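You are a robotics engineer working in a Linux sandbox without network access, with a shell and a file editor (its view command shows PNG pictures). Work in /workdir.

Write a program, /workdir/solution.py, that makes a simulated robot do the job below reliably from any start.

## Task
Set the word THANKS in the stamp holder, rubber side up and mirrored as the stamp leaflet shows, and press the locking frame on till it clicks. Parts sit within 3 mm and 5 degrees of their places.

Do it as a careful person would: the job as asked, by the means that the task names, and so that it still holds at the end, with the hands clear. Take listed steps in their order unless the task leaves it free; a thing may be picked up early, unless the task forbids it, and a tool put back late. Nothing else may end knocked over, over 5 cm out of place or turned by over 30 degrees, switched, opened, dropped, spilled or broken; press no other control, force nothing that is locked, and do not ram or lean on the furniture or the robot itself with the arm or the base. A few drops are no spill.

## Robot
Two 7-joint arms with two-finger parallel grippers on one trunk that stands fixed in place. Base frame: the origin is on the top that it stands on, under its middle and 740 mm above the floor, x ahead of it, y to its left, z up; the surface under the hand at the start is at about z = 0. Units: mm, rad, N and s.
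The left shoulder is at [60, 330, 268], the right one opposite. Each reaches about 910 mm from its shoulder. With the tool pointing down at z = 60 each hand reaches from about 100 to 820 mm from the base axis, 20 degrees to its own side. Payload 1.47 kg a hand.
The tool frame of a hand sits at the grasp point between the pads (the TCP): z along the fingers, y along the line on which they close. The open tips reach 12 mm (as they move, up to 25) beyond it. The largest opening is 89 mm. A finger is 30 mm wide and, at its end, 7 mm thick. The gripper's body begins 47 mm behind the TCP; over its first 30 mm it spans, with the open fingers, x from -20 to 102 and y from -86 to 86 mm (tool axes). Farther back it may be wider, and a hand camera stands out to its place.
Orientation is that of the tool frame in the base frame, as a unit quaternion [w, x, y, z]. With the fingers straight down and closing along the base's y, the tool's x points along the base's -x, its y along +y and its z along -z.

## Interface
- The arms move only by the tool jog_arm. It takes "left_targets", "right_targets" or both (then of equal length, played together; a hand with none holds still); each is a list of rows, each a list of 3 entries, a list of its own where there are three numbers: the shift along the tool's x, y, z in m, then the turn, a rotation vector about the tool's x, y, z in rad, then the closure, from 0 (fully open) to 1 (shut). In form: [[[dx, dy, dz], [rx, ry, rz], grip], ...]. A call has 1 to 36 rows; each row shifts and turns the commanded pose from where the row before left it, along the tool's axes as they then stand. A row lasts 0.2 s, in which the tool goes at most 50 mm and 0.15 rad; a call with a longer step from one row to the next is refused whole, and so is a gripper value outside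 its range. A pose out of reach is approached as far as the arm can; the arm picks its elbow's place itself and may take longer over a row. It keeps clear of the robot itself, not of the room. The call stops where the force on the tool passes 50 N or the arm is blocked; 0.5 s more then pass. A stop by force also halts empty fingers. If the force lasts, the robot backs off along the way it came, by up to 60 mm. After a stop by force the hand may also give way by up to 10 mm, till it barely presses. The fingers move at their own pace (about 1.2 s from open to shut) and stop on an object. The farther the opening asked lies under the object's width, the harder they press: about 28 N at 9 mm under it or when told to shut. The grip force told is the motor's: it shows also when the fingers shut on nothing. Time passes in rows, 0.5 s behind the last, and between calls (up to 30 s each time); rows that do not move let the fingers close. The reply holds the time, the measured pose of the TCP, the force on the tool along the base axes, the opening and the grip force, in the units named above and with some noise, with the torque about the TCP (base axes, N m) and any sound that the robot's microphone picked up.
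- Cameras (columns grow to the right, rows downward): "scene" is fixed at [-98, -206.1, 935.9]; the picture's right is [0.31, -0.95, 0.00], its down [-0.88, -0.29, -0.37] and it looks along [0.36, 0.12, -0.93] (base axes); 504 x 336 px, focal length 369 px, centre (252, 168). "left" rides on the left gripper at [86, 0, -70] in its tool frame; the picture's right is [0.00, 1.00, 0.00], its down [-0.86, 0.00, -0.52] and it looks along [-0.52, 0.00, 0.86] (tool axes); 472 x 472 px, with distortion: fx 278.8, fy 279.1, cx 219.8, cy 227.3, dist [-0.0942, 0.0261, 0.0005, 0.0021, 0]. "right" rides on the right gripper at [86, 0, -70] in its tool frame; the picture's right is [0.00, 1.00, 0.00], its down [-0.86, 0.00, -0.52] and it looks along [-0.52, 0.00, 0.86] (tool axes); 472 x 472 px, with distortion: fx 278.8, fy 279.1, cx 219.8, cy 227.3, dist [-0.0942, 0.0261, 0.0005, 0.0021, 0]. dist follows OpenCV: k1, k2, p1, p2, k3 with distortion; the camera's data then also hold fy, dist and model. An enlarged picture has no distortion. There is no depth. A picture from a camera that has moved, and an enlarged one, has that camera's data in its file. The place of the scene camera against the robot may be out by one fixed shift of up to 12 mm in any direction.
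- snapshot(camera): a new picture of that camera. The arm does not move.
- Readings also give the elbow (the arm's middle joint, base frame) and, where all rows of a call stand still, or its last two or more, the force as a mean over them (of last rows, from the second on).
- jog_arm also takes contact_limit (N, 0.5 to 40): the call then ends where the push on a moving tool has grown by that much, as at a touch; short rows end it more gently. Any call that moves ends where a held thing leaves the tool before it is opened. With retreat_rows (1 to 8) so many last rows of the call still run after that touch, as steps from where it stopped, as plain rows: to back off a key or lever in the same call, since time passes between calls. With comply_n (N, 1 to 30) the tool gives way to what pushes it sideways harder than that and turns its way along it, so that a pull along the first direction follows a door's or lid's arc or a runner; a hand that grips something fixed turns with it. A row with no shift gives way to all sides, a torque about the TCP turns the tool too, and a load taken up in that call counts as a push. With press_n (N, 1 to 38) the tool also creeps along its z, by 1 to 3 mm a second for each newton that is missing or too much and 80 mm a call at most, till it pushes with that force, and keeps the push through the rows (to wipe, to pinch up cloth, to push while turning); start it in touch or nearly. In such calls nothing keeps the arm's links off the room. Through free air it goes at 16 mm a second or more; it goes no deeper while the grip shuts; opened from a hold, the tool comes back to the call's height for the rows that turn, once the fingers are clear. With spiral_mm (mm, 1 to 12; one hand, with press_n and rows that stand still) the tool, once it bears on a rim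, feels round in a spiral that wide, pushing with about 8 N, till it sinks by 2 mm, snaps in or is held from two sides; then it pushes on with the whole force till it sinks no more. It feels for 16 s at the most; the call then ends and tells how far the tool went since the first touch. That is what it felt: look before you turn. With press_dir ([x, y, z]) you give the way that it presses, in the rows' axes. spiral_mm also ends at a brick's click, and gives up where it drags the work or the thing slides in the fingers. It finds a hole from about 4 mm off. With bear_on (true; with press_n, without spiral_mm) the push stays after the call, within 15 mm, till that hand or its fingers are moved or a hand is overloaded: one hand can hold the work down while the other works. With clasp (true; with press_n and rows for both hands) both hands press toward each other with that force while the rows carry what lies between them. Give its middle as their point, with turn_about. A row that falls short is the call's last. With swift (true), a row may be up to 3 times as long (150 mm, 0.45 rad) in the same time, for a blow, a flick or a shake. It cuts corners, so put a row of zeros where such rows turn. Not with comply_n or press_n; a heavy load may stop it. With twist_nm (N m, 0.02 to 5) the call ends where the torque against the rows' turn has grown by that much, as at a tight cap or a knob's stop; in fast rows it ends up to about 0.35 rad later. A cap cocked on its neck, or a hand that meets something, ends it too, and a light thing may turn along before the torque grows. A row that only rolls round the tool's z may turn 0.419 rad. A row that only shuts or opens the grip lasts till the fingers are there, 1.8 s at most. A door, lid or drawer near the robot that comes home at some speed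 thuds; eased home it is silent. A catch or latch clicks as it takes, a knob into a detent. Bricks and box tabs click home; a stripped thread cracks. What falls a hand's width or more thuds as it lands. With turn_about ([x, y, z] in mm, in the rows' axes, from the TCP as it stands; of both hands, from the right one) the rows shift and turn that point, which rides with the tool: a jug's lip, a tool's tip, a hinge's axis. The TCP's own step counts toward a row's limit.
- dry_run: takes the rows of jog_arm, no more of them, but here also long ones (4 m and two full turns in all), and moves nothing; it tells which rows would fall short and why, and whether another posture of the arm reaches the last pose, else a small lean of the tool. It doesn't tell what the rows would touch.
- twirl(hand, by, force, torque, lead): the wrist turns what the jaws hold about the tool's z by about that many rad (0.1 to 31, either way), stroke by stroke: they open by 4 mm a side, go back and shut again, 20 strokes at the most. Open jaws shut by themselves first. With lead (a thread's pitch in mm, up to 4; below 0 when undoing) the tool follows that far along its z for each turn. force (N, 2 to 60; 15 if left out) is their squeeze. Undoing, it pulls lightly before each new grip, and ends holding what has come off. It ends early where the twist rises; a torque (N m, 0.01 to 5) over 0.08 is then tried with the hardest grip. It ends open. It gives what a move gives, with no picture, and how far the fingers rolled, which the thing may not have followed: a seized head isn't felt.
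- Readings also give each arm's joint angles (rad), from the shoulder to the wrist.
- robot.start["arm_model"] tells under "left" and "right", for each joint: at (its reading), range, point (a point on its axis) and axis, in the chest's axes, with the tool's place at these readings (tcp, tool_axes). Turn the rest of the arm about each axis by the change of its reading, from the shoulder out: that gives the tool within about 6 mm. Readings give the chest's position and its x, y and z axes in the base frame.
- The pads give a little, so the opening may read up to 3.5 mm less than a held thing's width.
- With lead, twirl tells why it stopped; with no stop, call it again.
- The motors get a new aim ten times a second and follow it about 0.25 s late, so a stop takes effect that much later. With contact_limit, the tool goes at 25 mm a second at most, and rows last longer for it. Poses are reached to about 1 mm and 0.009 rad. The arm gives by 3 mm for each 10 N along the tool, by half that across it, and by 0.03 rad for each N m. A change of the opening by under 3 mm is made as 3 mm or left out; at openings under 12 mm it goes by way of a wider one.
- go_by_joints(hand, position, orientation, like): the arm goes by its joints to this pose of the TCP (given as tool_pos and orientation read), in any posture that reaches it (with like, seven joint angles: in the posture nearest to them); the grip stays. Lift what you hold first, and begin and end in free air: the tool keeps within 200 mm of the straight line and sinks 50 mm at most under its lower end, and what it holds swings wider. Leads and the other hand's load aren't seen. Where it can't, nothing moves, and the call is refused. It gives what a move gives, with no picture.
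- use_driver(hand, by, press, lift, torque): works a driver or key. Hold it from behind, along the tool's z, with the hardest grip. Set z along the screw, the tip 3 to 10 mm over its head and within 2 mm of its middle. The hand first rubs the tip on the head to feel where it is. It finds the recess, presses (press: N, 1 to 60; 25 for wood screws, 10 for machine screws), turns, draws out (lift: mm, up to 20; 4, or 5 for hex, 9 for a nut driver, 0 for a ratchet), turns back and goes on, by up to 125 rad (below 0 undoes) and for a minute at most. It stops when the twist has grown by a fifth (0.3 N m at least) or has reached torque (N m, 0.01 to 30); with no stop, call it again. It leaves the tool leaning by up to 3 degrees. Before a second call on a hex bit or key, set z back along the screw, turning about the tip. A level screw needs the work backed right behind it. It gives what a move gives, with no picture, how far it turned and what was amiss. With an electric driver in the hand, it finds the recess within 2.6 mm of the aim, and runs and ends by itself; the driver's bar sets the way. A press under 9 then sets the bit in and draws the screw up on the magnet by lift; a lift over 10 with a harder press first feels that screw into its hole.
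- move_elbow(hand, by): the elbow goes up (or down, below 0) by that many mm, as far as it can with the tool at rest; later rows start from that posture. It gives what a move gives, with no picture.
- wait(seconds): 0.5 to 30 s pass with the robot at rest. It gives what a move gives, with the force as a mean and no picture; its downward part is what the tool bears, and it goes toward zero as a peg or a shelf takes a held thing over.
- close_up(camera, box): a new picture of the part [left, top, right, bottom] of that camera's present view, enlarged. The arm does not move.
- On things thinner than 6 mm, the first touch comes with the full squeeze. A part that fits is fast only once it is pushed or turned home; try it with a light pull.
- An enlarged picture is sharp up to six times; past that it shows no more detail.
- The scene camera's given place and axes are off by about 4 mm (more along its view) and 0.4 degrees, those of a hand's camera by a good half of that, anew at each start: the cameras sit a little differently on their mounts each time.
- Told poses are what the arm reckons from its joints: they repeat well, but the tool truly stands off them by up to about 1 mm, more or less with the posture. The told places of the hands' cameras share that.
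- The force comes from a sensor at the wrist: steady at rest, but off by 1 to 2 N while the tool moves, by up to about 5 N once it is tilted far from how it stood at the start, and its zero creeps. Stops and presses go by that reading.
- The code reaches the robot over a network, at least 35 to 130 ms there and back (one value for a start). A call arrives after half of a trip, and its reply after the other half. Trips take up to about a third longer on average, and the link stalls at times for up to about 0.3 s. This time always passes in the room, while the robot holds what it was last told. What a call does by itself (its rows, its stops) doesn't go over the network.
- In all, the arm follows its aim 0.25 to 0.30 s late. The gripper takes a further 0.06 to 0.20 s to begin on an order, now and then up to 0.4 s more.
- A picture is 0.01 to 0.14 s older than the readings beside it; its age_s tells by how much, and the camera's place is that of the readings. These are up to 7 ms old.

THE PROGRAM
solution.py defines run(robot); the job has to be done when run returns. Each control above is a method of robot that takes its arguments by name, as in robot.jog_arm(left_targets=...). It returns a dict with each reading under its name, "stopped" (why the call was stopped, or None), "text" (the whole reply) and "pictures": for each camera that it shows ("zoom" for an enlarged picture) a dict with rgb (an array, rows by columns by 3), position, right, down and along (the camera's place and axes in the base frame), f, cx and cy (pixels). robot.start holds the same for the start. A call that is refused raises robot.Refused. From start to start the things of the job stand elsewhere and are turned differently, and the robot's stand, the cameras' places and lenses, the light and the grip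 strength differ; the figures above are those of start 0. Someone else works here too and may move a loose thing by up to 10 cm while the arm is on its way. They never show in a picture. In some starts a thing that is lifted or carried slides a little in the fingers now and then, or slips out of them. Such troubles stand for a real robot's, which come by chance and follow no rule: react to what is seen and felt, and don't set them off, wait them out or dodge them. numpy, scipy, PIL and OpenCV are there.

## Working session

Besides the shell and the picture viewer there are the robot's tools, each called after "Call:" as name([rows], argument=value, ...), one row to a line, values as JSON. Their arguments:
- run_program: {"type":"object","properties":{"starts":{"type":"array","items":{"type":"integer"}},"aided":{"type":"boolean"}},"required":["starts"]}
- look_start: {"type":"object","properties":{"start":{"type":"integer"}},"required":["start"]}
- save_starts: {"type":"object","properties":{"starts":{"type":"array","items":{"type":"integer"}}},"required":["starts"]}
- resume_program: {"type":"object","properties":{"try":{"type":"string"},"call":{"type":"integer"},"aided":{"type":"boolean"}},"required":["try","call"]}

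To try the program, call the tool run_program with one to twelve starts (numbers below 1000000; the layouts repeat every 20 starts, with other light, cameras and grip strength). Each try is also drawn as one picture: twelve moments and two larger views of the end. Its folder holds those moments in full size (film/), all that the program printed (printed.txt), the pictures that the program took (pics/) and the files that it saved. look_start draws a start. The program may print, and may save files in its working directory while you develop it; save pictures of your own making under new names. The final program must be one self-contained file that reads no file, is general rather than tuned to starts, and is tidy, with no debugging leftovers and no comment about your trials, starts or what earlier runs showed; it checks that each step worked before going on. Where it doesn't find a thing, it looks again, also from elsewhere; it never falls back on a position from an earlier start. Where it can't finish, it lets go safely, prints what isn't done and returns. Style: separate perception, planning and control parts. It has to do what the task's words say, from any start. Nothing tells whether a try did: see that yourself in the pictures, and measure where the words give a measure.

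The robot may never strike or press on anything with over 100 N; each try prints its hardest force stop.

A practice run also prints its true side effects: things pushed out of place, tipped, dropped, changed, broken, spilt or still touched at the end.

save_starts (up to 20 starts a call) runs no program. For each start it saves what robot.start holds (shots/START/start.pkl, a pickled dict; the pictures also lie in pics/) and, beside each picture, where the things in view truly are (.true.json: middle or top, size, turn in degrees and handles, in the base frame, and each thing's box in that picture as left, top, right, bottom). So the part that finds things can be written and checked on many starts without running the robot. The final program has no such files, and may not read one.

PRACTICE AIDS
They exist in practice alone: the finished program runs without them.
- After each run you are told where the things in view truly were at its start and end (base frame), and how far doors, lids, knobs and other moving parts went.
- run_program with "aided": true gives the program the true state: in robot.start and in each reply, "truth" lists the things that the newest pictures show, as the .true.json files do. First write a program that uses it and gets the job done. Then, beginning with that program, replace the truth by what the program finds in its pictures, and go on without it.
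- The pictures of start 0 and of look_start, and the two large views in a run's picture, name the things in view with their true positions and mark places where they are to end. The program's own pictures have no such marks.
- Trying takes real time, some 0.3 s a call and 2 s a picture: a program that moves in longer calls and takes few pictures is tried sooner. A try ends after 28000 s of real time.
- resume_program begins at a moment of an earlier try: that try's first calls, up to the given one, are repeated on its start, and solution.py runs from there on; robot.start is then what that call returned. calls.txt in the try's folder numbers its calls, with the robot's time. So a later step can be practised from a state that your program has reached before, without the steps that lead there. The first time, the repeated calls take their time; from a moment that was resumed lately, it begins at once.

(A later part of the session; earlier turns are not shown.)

View /tmp/room.png

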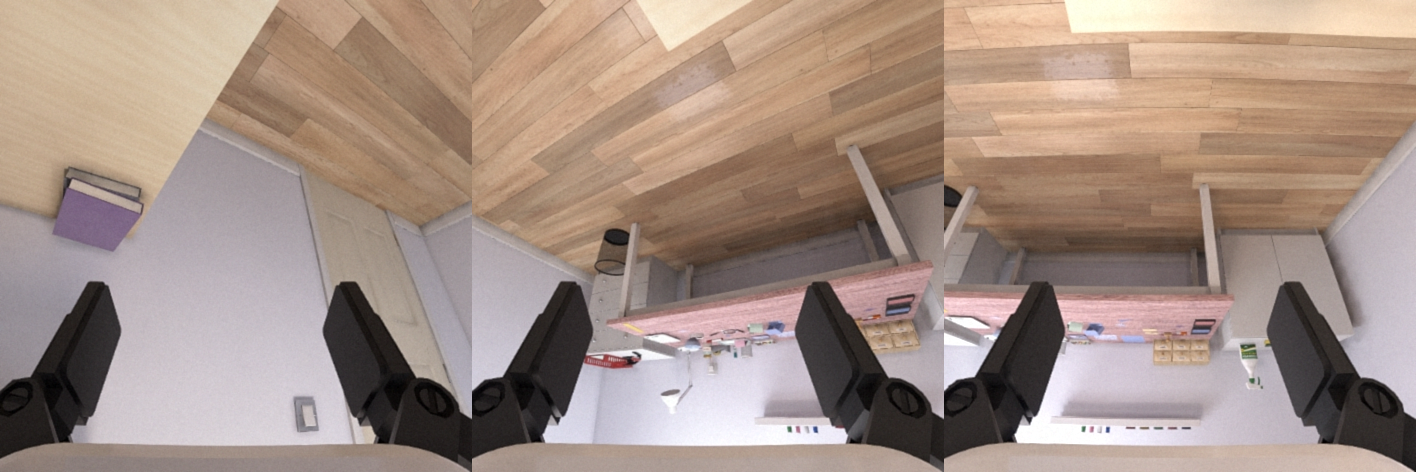

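```bash
cd /workdir/dev; cat build.sh ed.sh; wc -l src/*; cat src/p5_plan.py
```

```text
#!/bin/bash
# build.sh: dev build -> sol.py and ../solution.py ; build.sh final: strip DEV lines
cd /workdir/dev; cat src/p*.py > sol.py
if [ "$1" = final ]; then grep -v '# DEV$' sol.py > ../solution.py; else cp sol.py ../solution.py; fi
#!/bin/bash
# ed.sh < script : run an edit script with ed.py helpers, then build
cd /workdir/dev; { echo 'from ed import *'; cat; } > _e.py && python3 _e.py && ./build.sh
   352 src/p1_base.py
   179 src/p2_fit.py
   394 src/p3_find.py
    69 src/p4_scene.py
   666 src/p5_plan.py
   176 src/p6_control.py
   757 src/p7_job.py
    26 src/p9_dev.py
  2619 total


# ======================================================================================
# Planning
# ======================================================================================

DOWN = np.diag([1.0, -1.0, -1.0])
WIDEST, FINGER_HALF_WIDTH, FINGER_LENGTH = 89.0, 15.0, 37.0
WORKER, HELPER = 'right', 'left'
PRESS_OPENING = 25.0
CARRY_HEIGHTS = (105.0, 125.0, 160.0, 210.0, 280.0, 360.0)
# By how much the fingers open wider than a part, and what that costs.
SPARE_OPENINGS = ((14, 0), (9, 8))
MEETING_PLACE = np.array([345.0, 0.0, 330.0])
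STEEPEST_HOOK = 35 * DEG
# The cost of a place from which a peg has to be moved once more before it gets any further.
AWKWARD_PLACE = 60.0


def tool_axes(azimuth, tilt=0.0):
    """Fingers down, the camera's side toward an azimuth; a tilt lifts the camera."""
    return turn(Z * azimuth) @ DOWN @ turn(Y * tilt)


def lean_and_azimuth(axes):
    """A tool's orientation as a turn about the vertical followed by a lean away from it."""
    lean = unit(np.cross(-Z, axes[:, 2])) * angle_between(-Z, axes[:, 2])
    return lean, heading(turn(-lean) @ axes[:, 0])


def finger_reach(opening):
    return float(np.interp(opening, (38, 46, 67, WIDEST), (25, 23.2, 19.5, 12)))


def finger_boxes(opening):
    tip, half, wide = finger_reach(opening), opening / 2, FINGER_HALF_WIDTH
    steps = ((7, 0, 8), (13, 8, FINGER_LENGTH), (24, FINGER_LENGTH, 62))
    return [Box((-wide, side * half, tip - near), (wide, side * (half + thick), tip - far))
            for side in (-1, 1) for thick, near, far in steps]


def finger_shade(tool, opening):
    """The room next to shut fingers, where their edges and those of a held part cannot be told apart."""
    half, wide = opening / 2, FINGER_HALF_WIDTH
    return [Box((-wide, side * (half - 2.3), -10), (wide, side * (half + 5), 24), tool) for side in (-1, 1)]


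class ArmModel:
    """An arm's joints and the room that its hand takes."""

    SPARE_ANGLE = 0.2
    ELBOW_UP = np.array([0.0, -0.3, 0.0, 2.1, 0.0, 1.3, 0.0])

    def __init__(self, model, chest, mount):
        self.zero, self.range = np.array(model['at']), np.array(model['range'])
        self.points, self.axes = apply(chest, model['point']), np.array(model['axis']) @ chest[:3, :3].T
        self.tool = chest @ pose(np.transpose(model['tool_axes']), model['tcp'])
        self.shoulder = self.points[0]
        self.mount = mount
        self.body = [Box((-24, -64, -100), (27, 64, -45)), Box((-42, -52, -290), (42, 52, -100)),
                     Box((-66, -30, -125), (-36, 30, -83)), Box((20, -22, -105), (mount[0, 3], 22, -72)),
                     Box((-18, -18, -30), (18, 18, 5), mount)]

    def forward(self, joints):
        """The tool's pose, and a point on each joint's axis with that axis."""
        rotation, shift, points, axes = np.eye(3), np.zeros(3), [], []
        for angle, point, axis in zip(joints - self.zero, self.points, self.axes):
            points.append(rotation @ point + shift)
            axes.append(rotation @ axis)
            rotation = rotation @ turn(axis * angle)
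            shift = points[-1] - rotation @ point
        return pose(rotation, shift) @ self.tool, np.array(points), np.array(axes)

    def solve(self, target, joints, elbow_lean=0.0):
        """Joint angles for a tool pose, reached from the given ones; or None."""
        joints = np.array(joints, float)
        for _ in range(25):
            tool, points, axes = self.forward(joints)
            miss = np.r_[(target[:3, 3] - tool[:3, 3]) / 300, turn_vector(target[:3, :3] @ tool[:3, :3].T),
                         0.15 * (elbow_lean - joints[2])]
            slope = np.vstack([np.cross(axes, tool[:3, 3] - points).T / 300, axes.T, 0.15 * np.eye(7)[2]])
            step = np.linalg.solve(slope.T @ slope + 1e-3 * np.eye(7), slope.T @ miss)
            joints += step / max(1.0, np.abs(step).max() / 0.6)
            if np.abs(miss[:6]).max() < 0.01 and np.abs(step).max() < 0.05:
                return joints
        return None

    def strain(self, joints):
        """0 for an easy posture, rising toward a joint's end or a straight wrist, and infinite beyond."""
        if joints is None:
            return np.inf
        spare = min((joints - self.range[:, 0]).min(), (self.range[:, 1] - joints).min(), joints[5])
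        return np.inf if spare < self.SPARE_ANGLE else max(0.0, 0.6 - spare)

    def posture(self, target):
        """Joint angles for a tool pose with the elbow up, or None."""
        seed = self.ELBOW_UP.copy()
        tool, _, axes = self.forward(seed)
        seed[0] += axes[0, 2] * wrap(heading(target[:3, 3] - self.shoulder) - heading(tool[:3, 3] - self.shoulder))
        tool, _, axes = self.forward(seed)
        seed[6] += axes[6, 2] * wrap(lean_and_azimuth(target[:3, :3])[1] - lean_and_azimuth(tool[:3, :3])[1])
        joints = self.solve(target, seed)
        if joints is not None:
            joints[6] = wrap(joints[6])
        return joints

    def retreat(self, joints, goal):
        """Postures by which the hand goes about straight to a pose while the elbow comes up; the wrist doesn't roll.

        An upper arm that is twisted far round is first untwisted while it stands upright.
        """
        postures = [joints]
        if abs(joints[2]) > 1.4 and (upright := self.posture(self.forward(joints)[0])) is not None:
            upright[1], upright[3] = 0.0, upright[1] + upright[3]
            postures += [upright + joints[2] * np.array([-1, 0, 1, 0, 0, 0, 0]), upright]
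        start, lean = self.forward(postures[-1])[0], postures[-1][2]
        for share in (0.25, 0.6, 1.0):
            if (posture := self.solve(blend(start, goal, share), postures[-1], (1 - share) * lean)) is not None:
                postures.append(posture)
        return [np.r_[posture[:6], np.clip(joints[6], -2.6, 2.6)] for posture in postures[1:]]

    @functools.lru_cache(maxsize=None)
    def skin(self, opening):
        """Points on the hand, and for each by how many grades it needs more room than a fingertip."""
        fingers = np.vstack([box.skin(3 if box.pose[2, 3] > -15 else 7) for box in finger_boxes(opening)])
        body = np.vstack([box.skin(13) for box in self.body])
        return np.vstack([fingers, body]), np.repeat((0, 2), (len(fingers), len(body)))

    def limbs(self, joints):
        """Points around the elbow, the forearm and the wrist."""
        points = self.forward(joints)[1]
        middles = np.vstack([points[2], np.linspace(points[3], points[4], 7), points[6]])
        return (middles[:, None] + 60 * unit(np.array(list(itertools.product((-1, 0, 1), repeat=3))))).reshape(-1, 3)


class Relief:
    """The height of the obstacles over the table, swollen by each of several margins (its grades).

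    The arms also keep away from the wall on the right and from the shelf over the table's far side.
    """

    SHELF_FRONT, SHELF_UNDERSIDE = 415, 555
    MARGINS = (1.5, 3, 5, 7.5, 10, 13)
    CORNER, SIZE = np.array([-100, -650]), np.array([800, 1300])

    def __init__(self, boxes, columns):
        heights = np.zeros(self.SIZE[::-1], np.float32)
        outlines = [(corners[:, 2].max(), corners[:, :2]) for corners in (box.corners() for box in boxes)]
        circle = np.array([turn(Z * angle)[:2, 0] for angle in np.arange(24) * np.pi / 12])
        outlines += [(top, middle[:2] + radius * circle) for middle, radius, top in columns]
        for top, outline in sorted(outlines, key=lambda pair: pair[0]):
            cv2.fillConvexPoly(heights, cv2.convexHull(np.int32(np.round(16 * (outline - self.CORNER)))), top, shift=4)
        self.wall, self.layers, swollen = -590, [], 0
        for margin in self.MARGINS:
            size = 2 * (int(margin) - swollen) + 1
            heights = cv2.dilate(heights, cv2.getStructuringElement(cv2.MORPH_ELLIPSE, (size, size)))
            swollen = int(margin)
            self.layers.append(heights + margin)
        self.layers = np.array(self.layers)

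    def clear(self, points, grades):
        in_shelf = (points[:, 0] > self.SHELF_FRONT) & (points[:, 2] > self.SHELF_UNDERSIDE)
        if in_shelf.any() or (points[:, 1] < self.wall).any():
            return False
        cells = np.clip(np.rint(points[:, :2] - self.CORNER).astype(int), 0, self.SIZE - 1)
        return bool((points[:, 2] >= self.layers[grades, cells[:, 1], cells[:, 0]]).all())

    def crowding(self, points, extra_grades):
        """0 where the points have ample room, more where they have little, and infinite where they have none."""
        for grade, cost in enumerate((np.inf, 18.0, 10.0, 4.0)):
            if not self.clear(points, grade + extra_grades):
                return cost
        return 0.0


def cheapest_first(options, extra_cost):
    """Go through (cost, option) pairs by their cost plus an extra one, which is worked out only when needed."""
    heap = [(cost, index, False) for index, (cost, _) in enumerate(options)]
    heapq.heapify(heap)
    while heap:
        cost, index, complete = heapq.heappop(heap)
        if complete:
            yield options[index][1]
        elif np.isfinite(extra := extra_cost(options[index][1])):
            heapq.heappush(heap, (cost + extra, index, True))


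@dataclass
class Grasp:
    """A way to take a part: the tool's pose in the part's frame, the width gripped and the opening before."""
    hand: str
    tool: np.ndarray
    width: float
    opening: float


def settled(peg):
    """Where a peg comes to rest when it is let go in this pose."""
    lean = angle_between(peg[:3, 2], Z)
    if lean > 30 * DEG:
        return peg
    return resting(turn(unit(np.cross(peg[:3, 2], Z)) * lean) @ peg[:3, :3], peg[:3, 3], lowest_of(peg))


def flat_frame(point, yaw, over):
    """The frame lying on the mat under a point, face up or turned over."""
    at = level_pose(*point[:2], MAT_TOP, yaw)
    return shifted(at, -Z * FRAME_TAB) @ FRAME_OVER if over else at


def squared(part_in_tool):
    """A part's pose in the tool once the fingers have shut on it and pushed it square and to their middle."""
    axes = part_in_tool[:3, :3]
    across = axes[:, np.abs(axes[1]).argmax()]
    across = across * np.sign(across[1])
    pads = pose(at=(0, 0, 20))
    result = pads @ pose(turn(unit(np.cross(across, Y)) * angle_between(across, Y))) @ inverse(pads) @ part_in_tool
    return shifted(result, -Y * middle_of(result)[1])


# Ways for the fingers to close on a peg, as tool axes in its frame: on its broad sides, its narrow sides or its ends.
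BROAD_SIDES, NARROW_SIDES, ENDS = (0, 1), (2, 3), (4, 5)
PEG_HOLDS = [tool_axes(spin * DEG) for spin in (180, 0, 90, 270)] + [turn(X * roll * DEG) @ DOWN for roll in (90, -90)]


@functools.lru_cache(maxsize=None)
def peg_grips(hold, pitch):
    """The places for fingers that come to a peg from one direction, as (cost, tool pose, width).

    The pitch is in degrees about the line on which they close. The cost grows as the pads cover less of the peg.
    """
    axes = PEG_HOLDS[hold] @ turn(Y * pitch * DEG)
    flat = np.abs(axes[:, 1]) < 0.5

    def face(half, low, high):
        ticks = [np.arange(a + 0.5, b) if spans else [0]
                 for spans, a, b in zip(flat, (-half[0], -half[1], low), (*half, high))]
        return (np.array(list(itertools.product(*ticks))) - PEG_MIDDLE * flat) @ axes

    foot, body = face(PEG_FOOT, 0, PEG_SHOULDER), face(PEG_BODY, PEG_SHOULDER, PEG_BODY_TOP)
    letter = face(PEG_LETTER, PEG_PAD_TOP, PEG_HEIGHT)
    grips = []
    for across, depth in itertools.product(np.arange(-22.5, 23, 3), np.arange(-11, 11, 2)):
        def covered(points, margin=0.0):
            between = np.abs(points[:, 0] - across) < FINGER_HALF_WIDTH + margin
            return (between & (points[:, 2] < depth + margin)).sum()

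        if hold in ENDS:
            width, area = PEG_HEIGHT, 0.7 * covered(letter)
        elif hold in NARROW_SIDES:
            width, area = 2 * PEG_BODY[0], covered(foot) + covered(body)
        elif covered(foot, 3.0):
            width, area = 2 * PEG_FOOT[1], 0.6 * covered(foot)
        else:
            width, area = 2 * PEG_BODY[1], covered(body)
        if area >= 50:
            at = PEG_MIDDLE + axes @ (across, 0, depth - finger_reach(width))
            grips.append((3000 / min(area, 320) + 0.1 * abs(across), pose(axes, at), width))
    return grips


class Planner:
    """Chooses grasps, places to set a peg down, and ways through the air."""

    BEYOND_VIEW = [Box((-100, 470, 0), (700, 650, 130)), Box((450, -650, 0), (700, -450, 110))]

    def __init__(self, scene, models):
        self.scene, self.models = scene, models
        self.columns = [(np.zeros(2), 36, 1000)] + [(model.shoulder, 52, 330) for model in models.values()]
        self.ruled_out = collections.defaultdict(list)
        self.laid_at = []
        self.arm_costs = {}

    def relief(self, without=(), slimmed=0):
        columns = [(middle, radius - slimmed, top) for middle, radius, top in self.columns]
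        return Relief(self.BEYOND_VIEW + self.scene.solids(without), columns)

    def rule_out(self, hand, tool, distance, degrees):
        """Offer no more poses that are this near to one that failed."""
        self.ruled_out[hand].append((tool, distance, degrees))

    def is_ruled_out(self, hand, tool):
        return any(is_near(tool, *failed) for failed in self.ruled_out[hand])

    def hand_cost(self, hand, tool, opening, relief):
        points, grades = self.models[hand].skin(round(opening))
        return relief.crowding(apply(tool, points), grades)

    def arm_cost(self, hand, tool, relief):
        """What it costs the arm to hold its tool in a pose; poses that are much alike share one answer."""
        key = (hand, *np.round(tool[:3, :3].ravel() * 12), *np.round(tool[:3, 3] / 25))
        if key not in self.arm_costs:
            model = self.models[hand]
            joints = model.posture(tool)
            strain = model.strain(joints)
            possible = np.isfinite(strain) and relief.clear(model.limbs(joints), -1)
            self.arm_costs[key] = 30 * strain if possible else np.inf
        return self.arm_costs[key]

    def pose_cost(self, hand, tool, opening, relief):
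        cost = np.inf if self.is_ruled_out(hand, tool) else self.hand_cost(hand, tool, opening, relief)
        return cost if cost == np.inf else cost + self.arm_cost(hand, tool, relief)
< truncated lines 320-422 >
...r, as (cost, point)."""
        grid = np.stack(np.meshgrid(np.arange(130, 460, 12), np.arange(-372, 375, 12), [0.0]), -1).reshape(-1, 3)
        levels = [self.scene.levels_under(grid + 24 * (turn(Z * a) @ X)) for a in np.arange(8) * np.pi / 4]
        grid[:, 2] = np.max(levels, axis=0)
        others = self.scene.solids([letter, BOARD]) + BOARD.solids(self.scene.board)[1:]
        free = np.min([box.distance(grid + 14 * Z) for box in others]
                      + [np.linalg.norm(grid[:, :2] - middle[:2], axis=1) - radius - 64
                         for middle, radius, _ in self.columns], axis=0)
        costs = 0.4 * np.maximum(0, 60 - free) + 0.04 * np.linalg.norm(grid[:, :2] - (270, -40), axis=1)
        for other, at in self.scene.loose.items():
            if other != letter and not stands(at):
                costs += 0.2 * np.maximum(0, 150 - np.linalg.norm(grid - middle_of(at), axis=1))
        costs[(np.ptp(levels, axis=0) > 0.5) | (grid[:, 2] > MAT_TOP + 1) | (free < 34)] = np.inf
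        spots = []
        while np.isfinite(costs.min()):
            spots.append((costs.min(), grid[costs.argmin()]))
            costs[np.linalg.norm(grid - spots[-1][1], axis=1) < 50] = np.inf
        return spots

    def places(self, letter, grasp, upright, relief=None, spots=None):
        """Poses in which a held peg can be let go and is then easy to take again, the best first."""
        relief, spots = relief or self.relief([letter]), spots or self.free_spots(letter)
        rest = resting(self.rest_for(grasp.tool[:3, :3], upright), np.zeros(3), 0.0)
        options = [(cost, level_pose(*point, yaw) @ rest) for cost, point in spots
                   for yaw in np.arange(0, 360, 20) * DEG if grasp.hand == WORKER or point[1] > 0]
        if upright:
            retakes = [inverse(rest) @ settled(rest) @ pose(PEG_HOLDS[hold], PEG_HOLDS[hold] @ (4.5, 0, -48))
                       for hold in self.pocket_holds(letter)]
        else:
            options = [(cost, at) for cost, at in options
                       if not any(is_near(at, other, 40, 30) for other in self.laid_at)]
            retakes = []
            for pitch in (-55, 60):
                axes = min((PEG_HOLDS[hold] @ turn(Y * pitch * DEG) for hold in BROAD_SIDES + NARROW_SIDES),
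                           key=lambda option: rest[2, :3] @ option[:, 2])
                retakes.append(pose(axes, 26 * Z + 6 * rest[2, :3] - 25 * axes[:, 2]))

        def extra_cost(at):
            cost = self.pose_cost(grasp.hand, at @ grasp.tool, grasp.width + 10, relief)
            if cost == np.inf:
                return cost
            return cost + min(AWKWARD_PLACE, *(self.pose_cost(WORKER, at @ tool, 34, relief) for tool in retakes))

        return (at for at in cheapest_first(options, extra_cost) if not self.is_ruled_out(grasp.hand, at @ grasp.tool))

    def frame_grasps(self, frame, due):
        """Purposes and grasps for the frame, from those that finish it to those that only get it further."""
        if lies_flat(frame) and frame[2, 2] < 0:
            yield 'flip', self.grasps_for_frame(HELPER, frame)
            yield 'flip', self.grasps_for_frame(WORKER, frame)
        else:
            yield 'insert' if due and lies_flat(frame) else 'lay', self.grasps_for_frame(WORKER, frame)
        yield 'drag', self.hooks_for_frame(frame)

    def grasps_for_frame(self, hand, frame):
        """Grasps across the frame's long sides, at best with the camera toward the end meant for the last letter."""
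        top, width = inverse(frame) @ face_up(frame), 2 * FRAME_HALF[1]
        spin = 0 if frame[:3, 0] @ self.scene.holder[:3, 0] < 0 else np.pi
        height = FRAME_TAB + finger_reach(width)
        options = [(0.4 * abs(along) + tight + 20 * turned + 6 * short,
                    Grasp(hand, top @ pose(tool_axes(spin + turned), (along, 0, height + short)), width, width + spare))
                   for along in range(-48, 49, 12) for spare, tight in SPARE_OPENINGS
                   for turned in (0, np.pi) for short in (0.3, 2.2)]
        if abs(frame[2, 1]) < np.sin(20 * DEG):
            yield from self.best_grasps(options, frame, self.relief([FRAME]))

    def hooks_for_frame(self, frame):
        """Places for shut fingertips in the frame's window, from where they can drag it away from what it touches."""
        top, relief = face_up(frame), self.relief([FRAME])
        roll = np.arctan2(top[2, 1], top[2, 2])
        axes = top[:3, :3] @ turn(X * (np.clip(roll, -STEEPEST_HOOK, STEEPEST_HOOK) - roll))
        for depth, along, spin in itertools.product((6.5, 4, 2.5), (0, 12, -12), (0, np.pi)):
            tips = apply(top, (along, 0, FRAME_HEIGHT - depth))
            tool = pose(axes @ tool_axes(spin), tips + axes[:, 2] * finger_reach(0))
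            if not self.is_ruled_out(WORKER, tool) and np.isfinite(self.pose_cost(WORKER, shifted(tool, Z), 0, relief)):
                yield Grasp(WORKER, inverse(frame) @ tool, 0, 0)

    def drag(self, frame, tool):
        """Poses for a tool hooked into the frame that draw it flat, a short way toward the side with more room."""
        middle, yaw = apply(frame, FRAME_MIDDLE), heading(frame[:3, 0])
        flat = flat_frame(middle, yaw, frame[2, 2] < 0)
        ends = [shifted(flat, turn(Z * yaw) @ (0, side * 30, 0)) for side in (-1, 1)]
        rails = BOARD.solids(self.scene.board)[1:]

        def room(end):
            points = apply(end, FRAME_SKIN)
            return min(box.distance(points).min() for box in self.scene.solids([FRAME, BOARD]) + rails)

        end = max(ends, key=room)
        aside = unit((end[:3, 3] - middle) * (1, 1, 0))
        downhill = frame[:3, 1] * np.sign(frame[:3, 1] @ aside)
        tips = apply(face_up(end), ((inverse(frame) @ tool)[0, 3], 0, FRAME_HEIGHT - (6.5 if end[2, 2] > 0 else 4)))
        slid = shifted(tool, 12 * unit(aside + downhill))
        upright = pose(tool_axes(lean_and_azimuth(tool[:3, :3])[1]), tips + Z * finger_reach(0))
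        return line(tool, slid, 4) + line(slid, upright, 4)

    def frame_places(self, former, over):
        """Places on the mat where the frame can lie free, face up or turned over.

        The best ones are near its former pose and leave room for the fingers around the pegs that are lying.
        """
        scene = self.scene
        relief, skin = self.relief([FRAME]), Box((-92, -45, MAT_TOP + 8), (92, 45, MAT_TOP + 8.1)).skin(6)
        yaw = heading(scene.holder[:3, 0]) + np.pi * (former[:3, 0] @ scene.holder[:3, 0] < 0)
        spots = [apply(scene.board, (x, y, 0)) for x in range(-105, 106, 15) for y in range(-90, 91, 10)]
        lying = np.reshape([middle_of(peg) for peg in scene.loose.values() if not stands(peg)], (-1, 3))

        def cost(spot):
            taken = Box((-FRAME_HALF[0], -FRAME_HALF[1], 0), (*FRAME_HALF, 50), level_pose(*spot[:2], 0, yaw))
            return np.linalg.norm(spot - former[:3, 3]) + 10 * np.maximum(0, 60 - taken.distance(lying)).sum()

        for spot in sorted(spots, key=cost):
            if relief.clear(apply(level_pose(*spot[:2], 0, yaw), skin), 0):
                yield flat_frame(spot, yaw, over)
                yield flat_frame(spot, yaw + np.pi, over)

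    def meeting(self, giver, frame_in_tool):
        """The poses of two hands that face each other in the air, the second about to take the frame from the first."""
        across = -np.sign(self.models[giver].shoulder[1]) * Y
        giving = pose(np.stack([Z, np.cross(across, Z), across], 1), MEETING_PLACE - 25 * across)
        middle = apply(frame_in_tool, FRAME_MIDDLE)
        aside = 48 * (1 if middle[0] > 0 else -1)
        ahead = middle[2] + finger_reach(2 * FRAME_HALF[1]) - 6
        return giving, giving @ pose(turn(X * np.pi), (aside, middle[1], ahead))

    def router(self, hand, opening, load):
        return Router(self.models[hand], self.relief(slimmed=12), opening, load)

    def neighbours(self, letter):
        """The loose parts that may keep the fingers from a peg, the nearest first."""
        scene, gaps = self.scene, {}
        middle = middle_of(scene.loose[letter])
        for other, at in scene.loose.items():
            if other != letter and (distance := np.linalg.norm(middle_of(at) - middle)) < 170:
                gaps[other] = distance
        if scene.frame is not None and next(self.frame_places(scene.frame, False), None) is not None:
            if (distance := min(box.distance(middle) for box in FRAME.solids(scene.frame))) < 45:
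                gaps[FRAME] = distance + 15
        return sorted(gaps, key=gaps.get)


@dataclass(eq=False)
class Stop:
    """A pose on an arm's way, with the posture there; the arm gets to it by its joints or else in a straight line."""
    pose: np.ndarray
    joints: np.ndarray
    by_joints: bool = False


class Router:
    """Finds ways through the air for a hand with what it holds, but none with a leg like a declined one."""

    # Places in free air by which an arm may go, with y counted toward its own side.
    HUBS = ((260, -40, 200), (250, 140, 220), (250, 260, 330), (270, 420, 230), (170, 560, 300))
    TABLE_MIDDLE = np.array([270.0, 0.0, 0.0])
    OVER_ALL_PARTS, NEAR_OTHER_ARM = 210.0, 280.0

    def __init__(self, model, relief, opening, load):
        self.model, self.relief = model, relief
        self.points, self.loaded = np.vstack([model.skin(round(opening))[0], load]), len(load) > 0
        self.declined = []

    def hand_has_room(self, tool):
        return self.relief.clear(apply(tool, self.points), -1)

    def has_room(self, joints):
        return self.hand_has_room(self.model.forward(joints)[0]) and self.relief.clear(self.model.limbs(joints), 0)

    def is_new(self, stops):
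        return all(np.abs(np.subtract((start.joints, end.joints), leg)).max() > 0.2
                   for start, end in zip(stops, stops[1:]) for leg in self.declined)

    def can_swing(self, start, end):
        count = 2 + int(np.abs(end.joints - start.joints).max() / 0.04)
        return self.is_new([start, end]) and all(map(self.has_room, np.linspace(start.joints, end.joints, count)))

    def swing_cost(self, start, end):
        """A hand that holds something had better roll while it points down."""
        turns = np.abs(end.joints - start.joints)
        lean = sum(angle_between(stop.pose[:3, 2], -Z) for stop in (start, end))
        return 0.5 + turns.max() + self.loaded * lean * turns[6]

    def ramps(self, at, posture_at, leaving):
        """Ways from a pose straight up, and perhaps on toward the table's middle, to where the arm has room to swing.

        Each comes with its cost. A hand may leave a place where it has too little room, but not arrive there.
        """
        other_shoulder = self.model.shoulder * (1, -1, 1)
        for height in sorted({max(at[2, 3], height) for height in CARRY_HEIGHTS}):
            top = Stop(lifted_to(at, height), posture_at(lifted_to(at, height)))
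            if top.joints is None or not (leaving or np.isfinite(self.model.strain(top.joints))):
                continue
            cramped = not self.has_room(top.joints)
            if cramped and not (leaving and height >= self.OVER_ALL_PARTS):
                continue
            inward = (self.TABLE_MIDDLE - top.pose[:3, 3]) * (1, 1, 0)
            ramps = [] if cramped else [[top]]
            for end in (shifted(top.pose, share * inward) for share in (0.5, 1.0)):
                joints = self.model.solve(end, top.joints, top.joints[2])
                if (np.isfinite(self.model.strain(joints)) and self.has_room(joints)
                        and (cramped or all(map(self.hand_has_room, line(top.pose, end, 12))))):
                    ramps.append([top, Stop(end, joints)])
            for ramp in ramps:
                near = np.linalg.norm((ramp[-1].pose[:3, 3] - other_shoulder)[:2]) < self.NEAR_OTHER_ARM
                yield 0.005 * (height + gap(top.pose, ramp[-1].pose)[0]) + 0.5 * len(ramp) + 3 * near, ramp

    def hubs(self, rolls):
        outward = np.sign(self.model.shoulder[1])
        postures = [self.model.posture(pose(tool_axes(-outward), (x, outward * y, z))) for x, y, z in self.HUBS]
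        rolled = [np.r_[joints[:6], roll] for joints in postures if joints is not None for roll in rolls]
        return [Stop(self.model.forward(joints)[0], joints, True) for joints in rolled if self.has_room(joints)]

    def route(self, tool, joints, goal):
        """The shortest way from where the arm is to a pose over a goal, as a list of stops; or None."""
        model, here = self.model, Stop(tool, joints)
        # An elbow that is near the wall already has to be able to leave from there.
        self.relief.wall = min(self.relief.wall, model.limbs(joints)[:, 1].min() - 10)
        starts = [(cost, [here, *ramp])
                  for cost, ramp in self.ramps(tool, lambda at: model.solve(at, joints, joints[2]), True)]
        ends = [(cost, [Stop(ramp[-1].pose, ramp[-1].joints, True), *ramp[-2::-1]])
                for cost, ramp in self.ramps(goal, model.posture, False)]
        if not ends:
            return None
        onward = [(0.0, [hub]) for hub in self.hubs((joints[6], ends[0][1][0].joints[6]))]
        onward += [(cost, stops) for cost, stops in ends if self.is_new(stops)]
        order, reached = itertools.count(), set()
        heap = sorted((cost, next(order), [], stops) for cost, stops in starts if self.is_new(stops))
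        while heap:
            cost, _, before, stops = heapq.heappop(heap)
            if stops[-1] in reached or before and not self.can_swing(before[-1], stops[0]):
                continue
            if any(stops is end for _, end in ends):
                return before + stops
            reached.add(stops[-1])
            for extra, following in onward:
                total = cost + self.swing_cost(stops[-1], following[0]) + extra
                heapq.heappush(heap, (total, next(order), before + stops, following))
        return None

    def legs(self, route, count):
        """For each leg of a route, poses that the tool passes; no more than so many in all."""
        turns = [np.abs(end.joints - start.joints).max() * end.by_joints for start, end in zip(route, route[1:])]
        step = max(0.2, sum(turns) / (count - len(turns)))
        legs = []
        for start, end, angle in zip(route, route[1:], turns):
            between = np.linspace(start.joints, end.joints, 2 + int(angle / step))[1:-1]
            legs.append([self.model.forward(joints)[0] for joints in between] + [end.pose])
        return legs


ROW_SHIFT, ROW_TURN = 36.0, 0.125


def line(start, end, step=ROW_SHIFT):
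    """Poses from a start to an end, in steps that fit a row each."""
    distance, angle = gap(start, end)
    count = int(np.ceil(max(distance / step, angle / ROW_TURN) - 1e-6))
    return [blend(start, end, (index + 1) / count) for index in range(count)]


def lifted_to(at, height):
    return shifted(at, Z * max(0.0, height - at[2, 3]))
```

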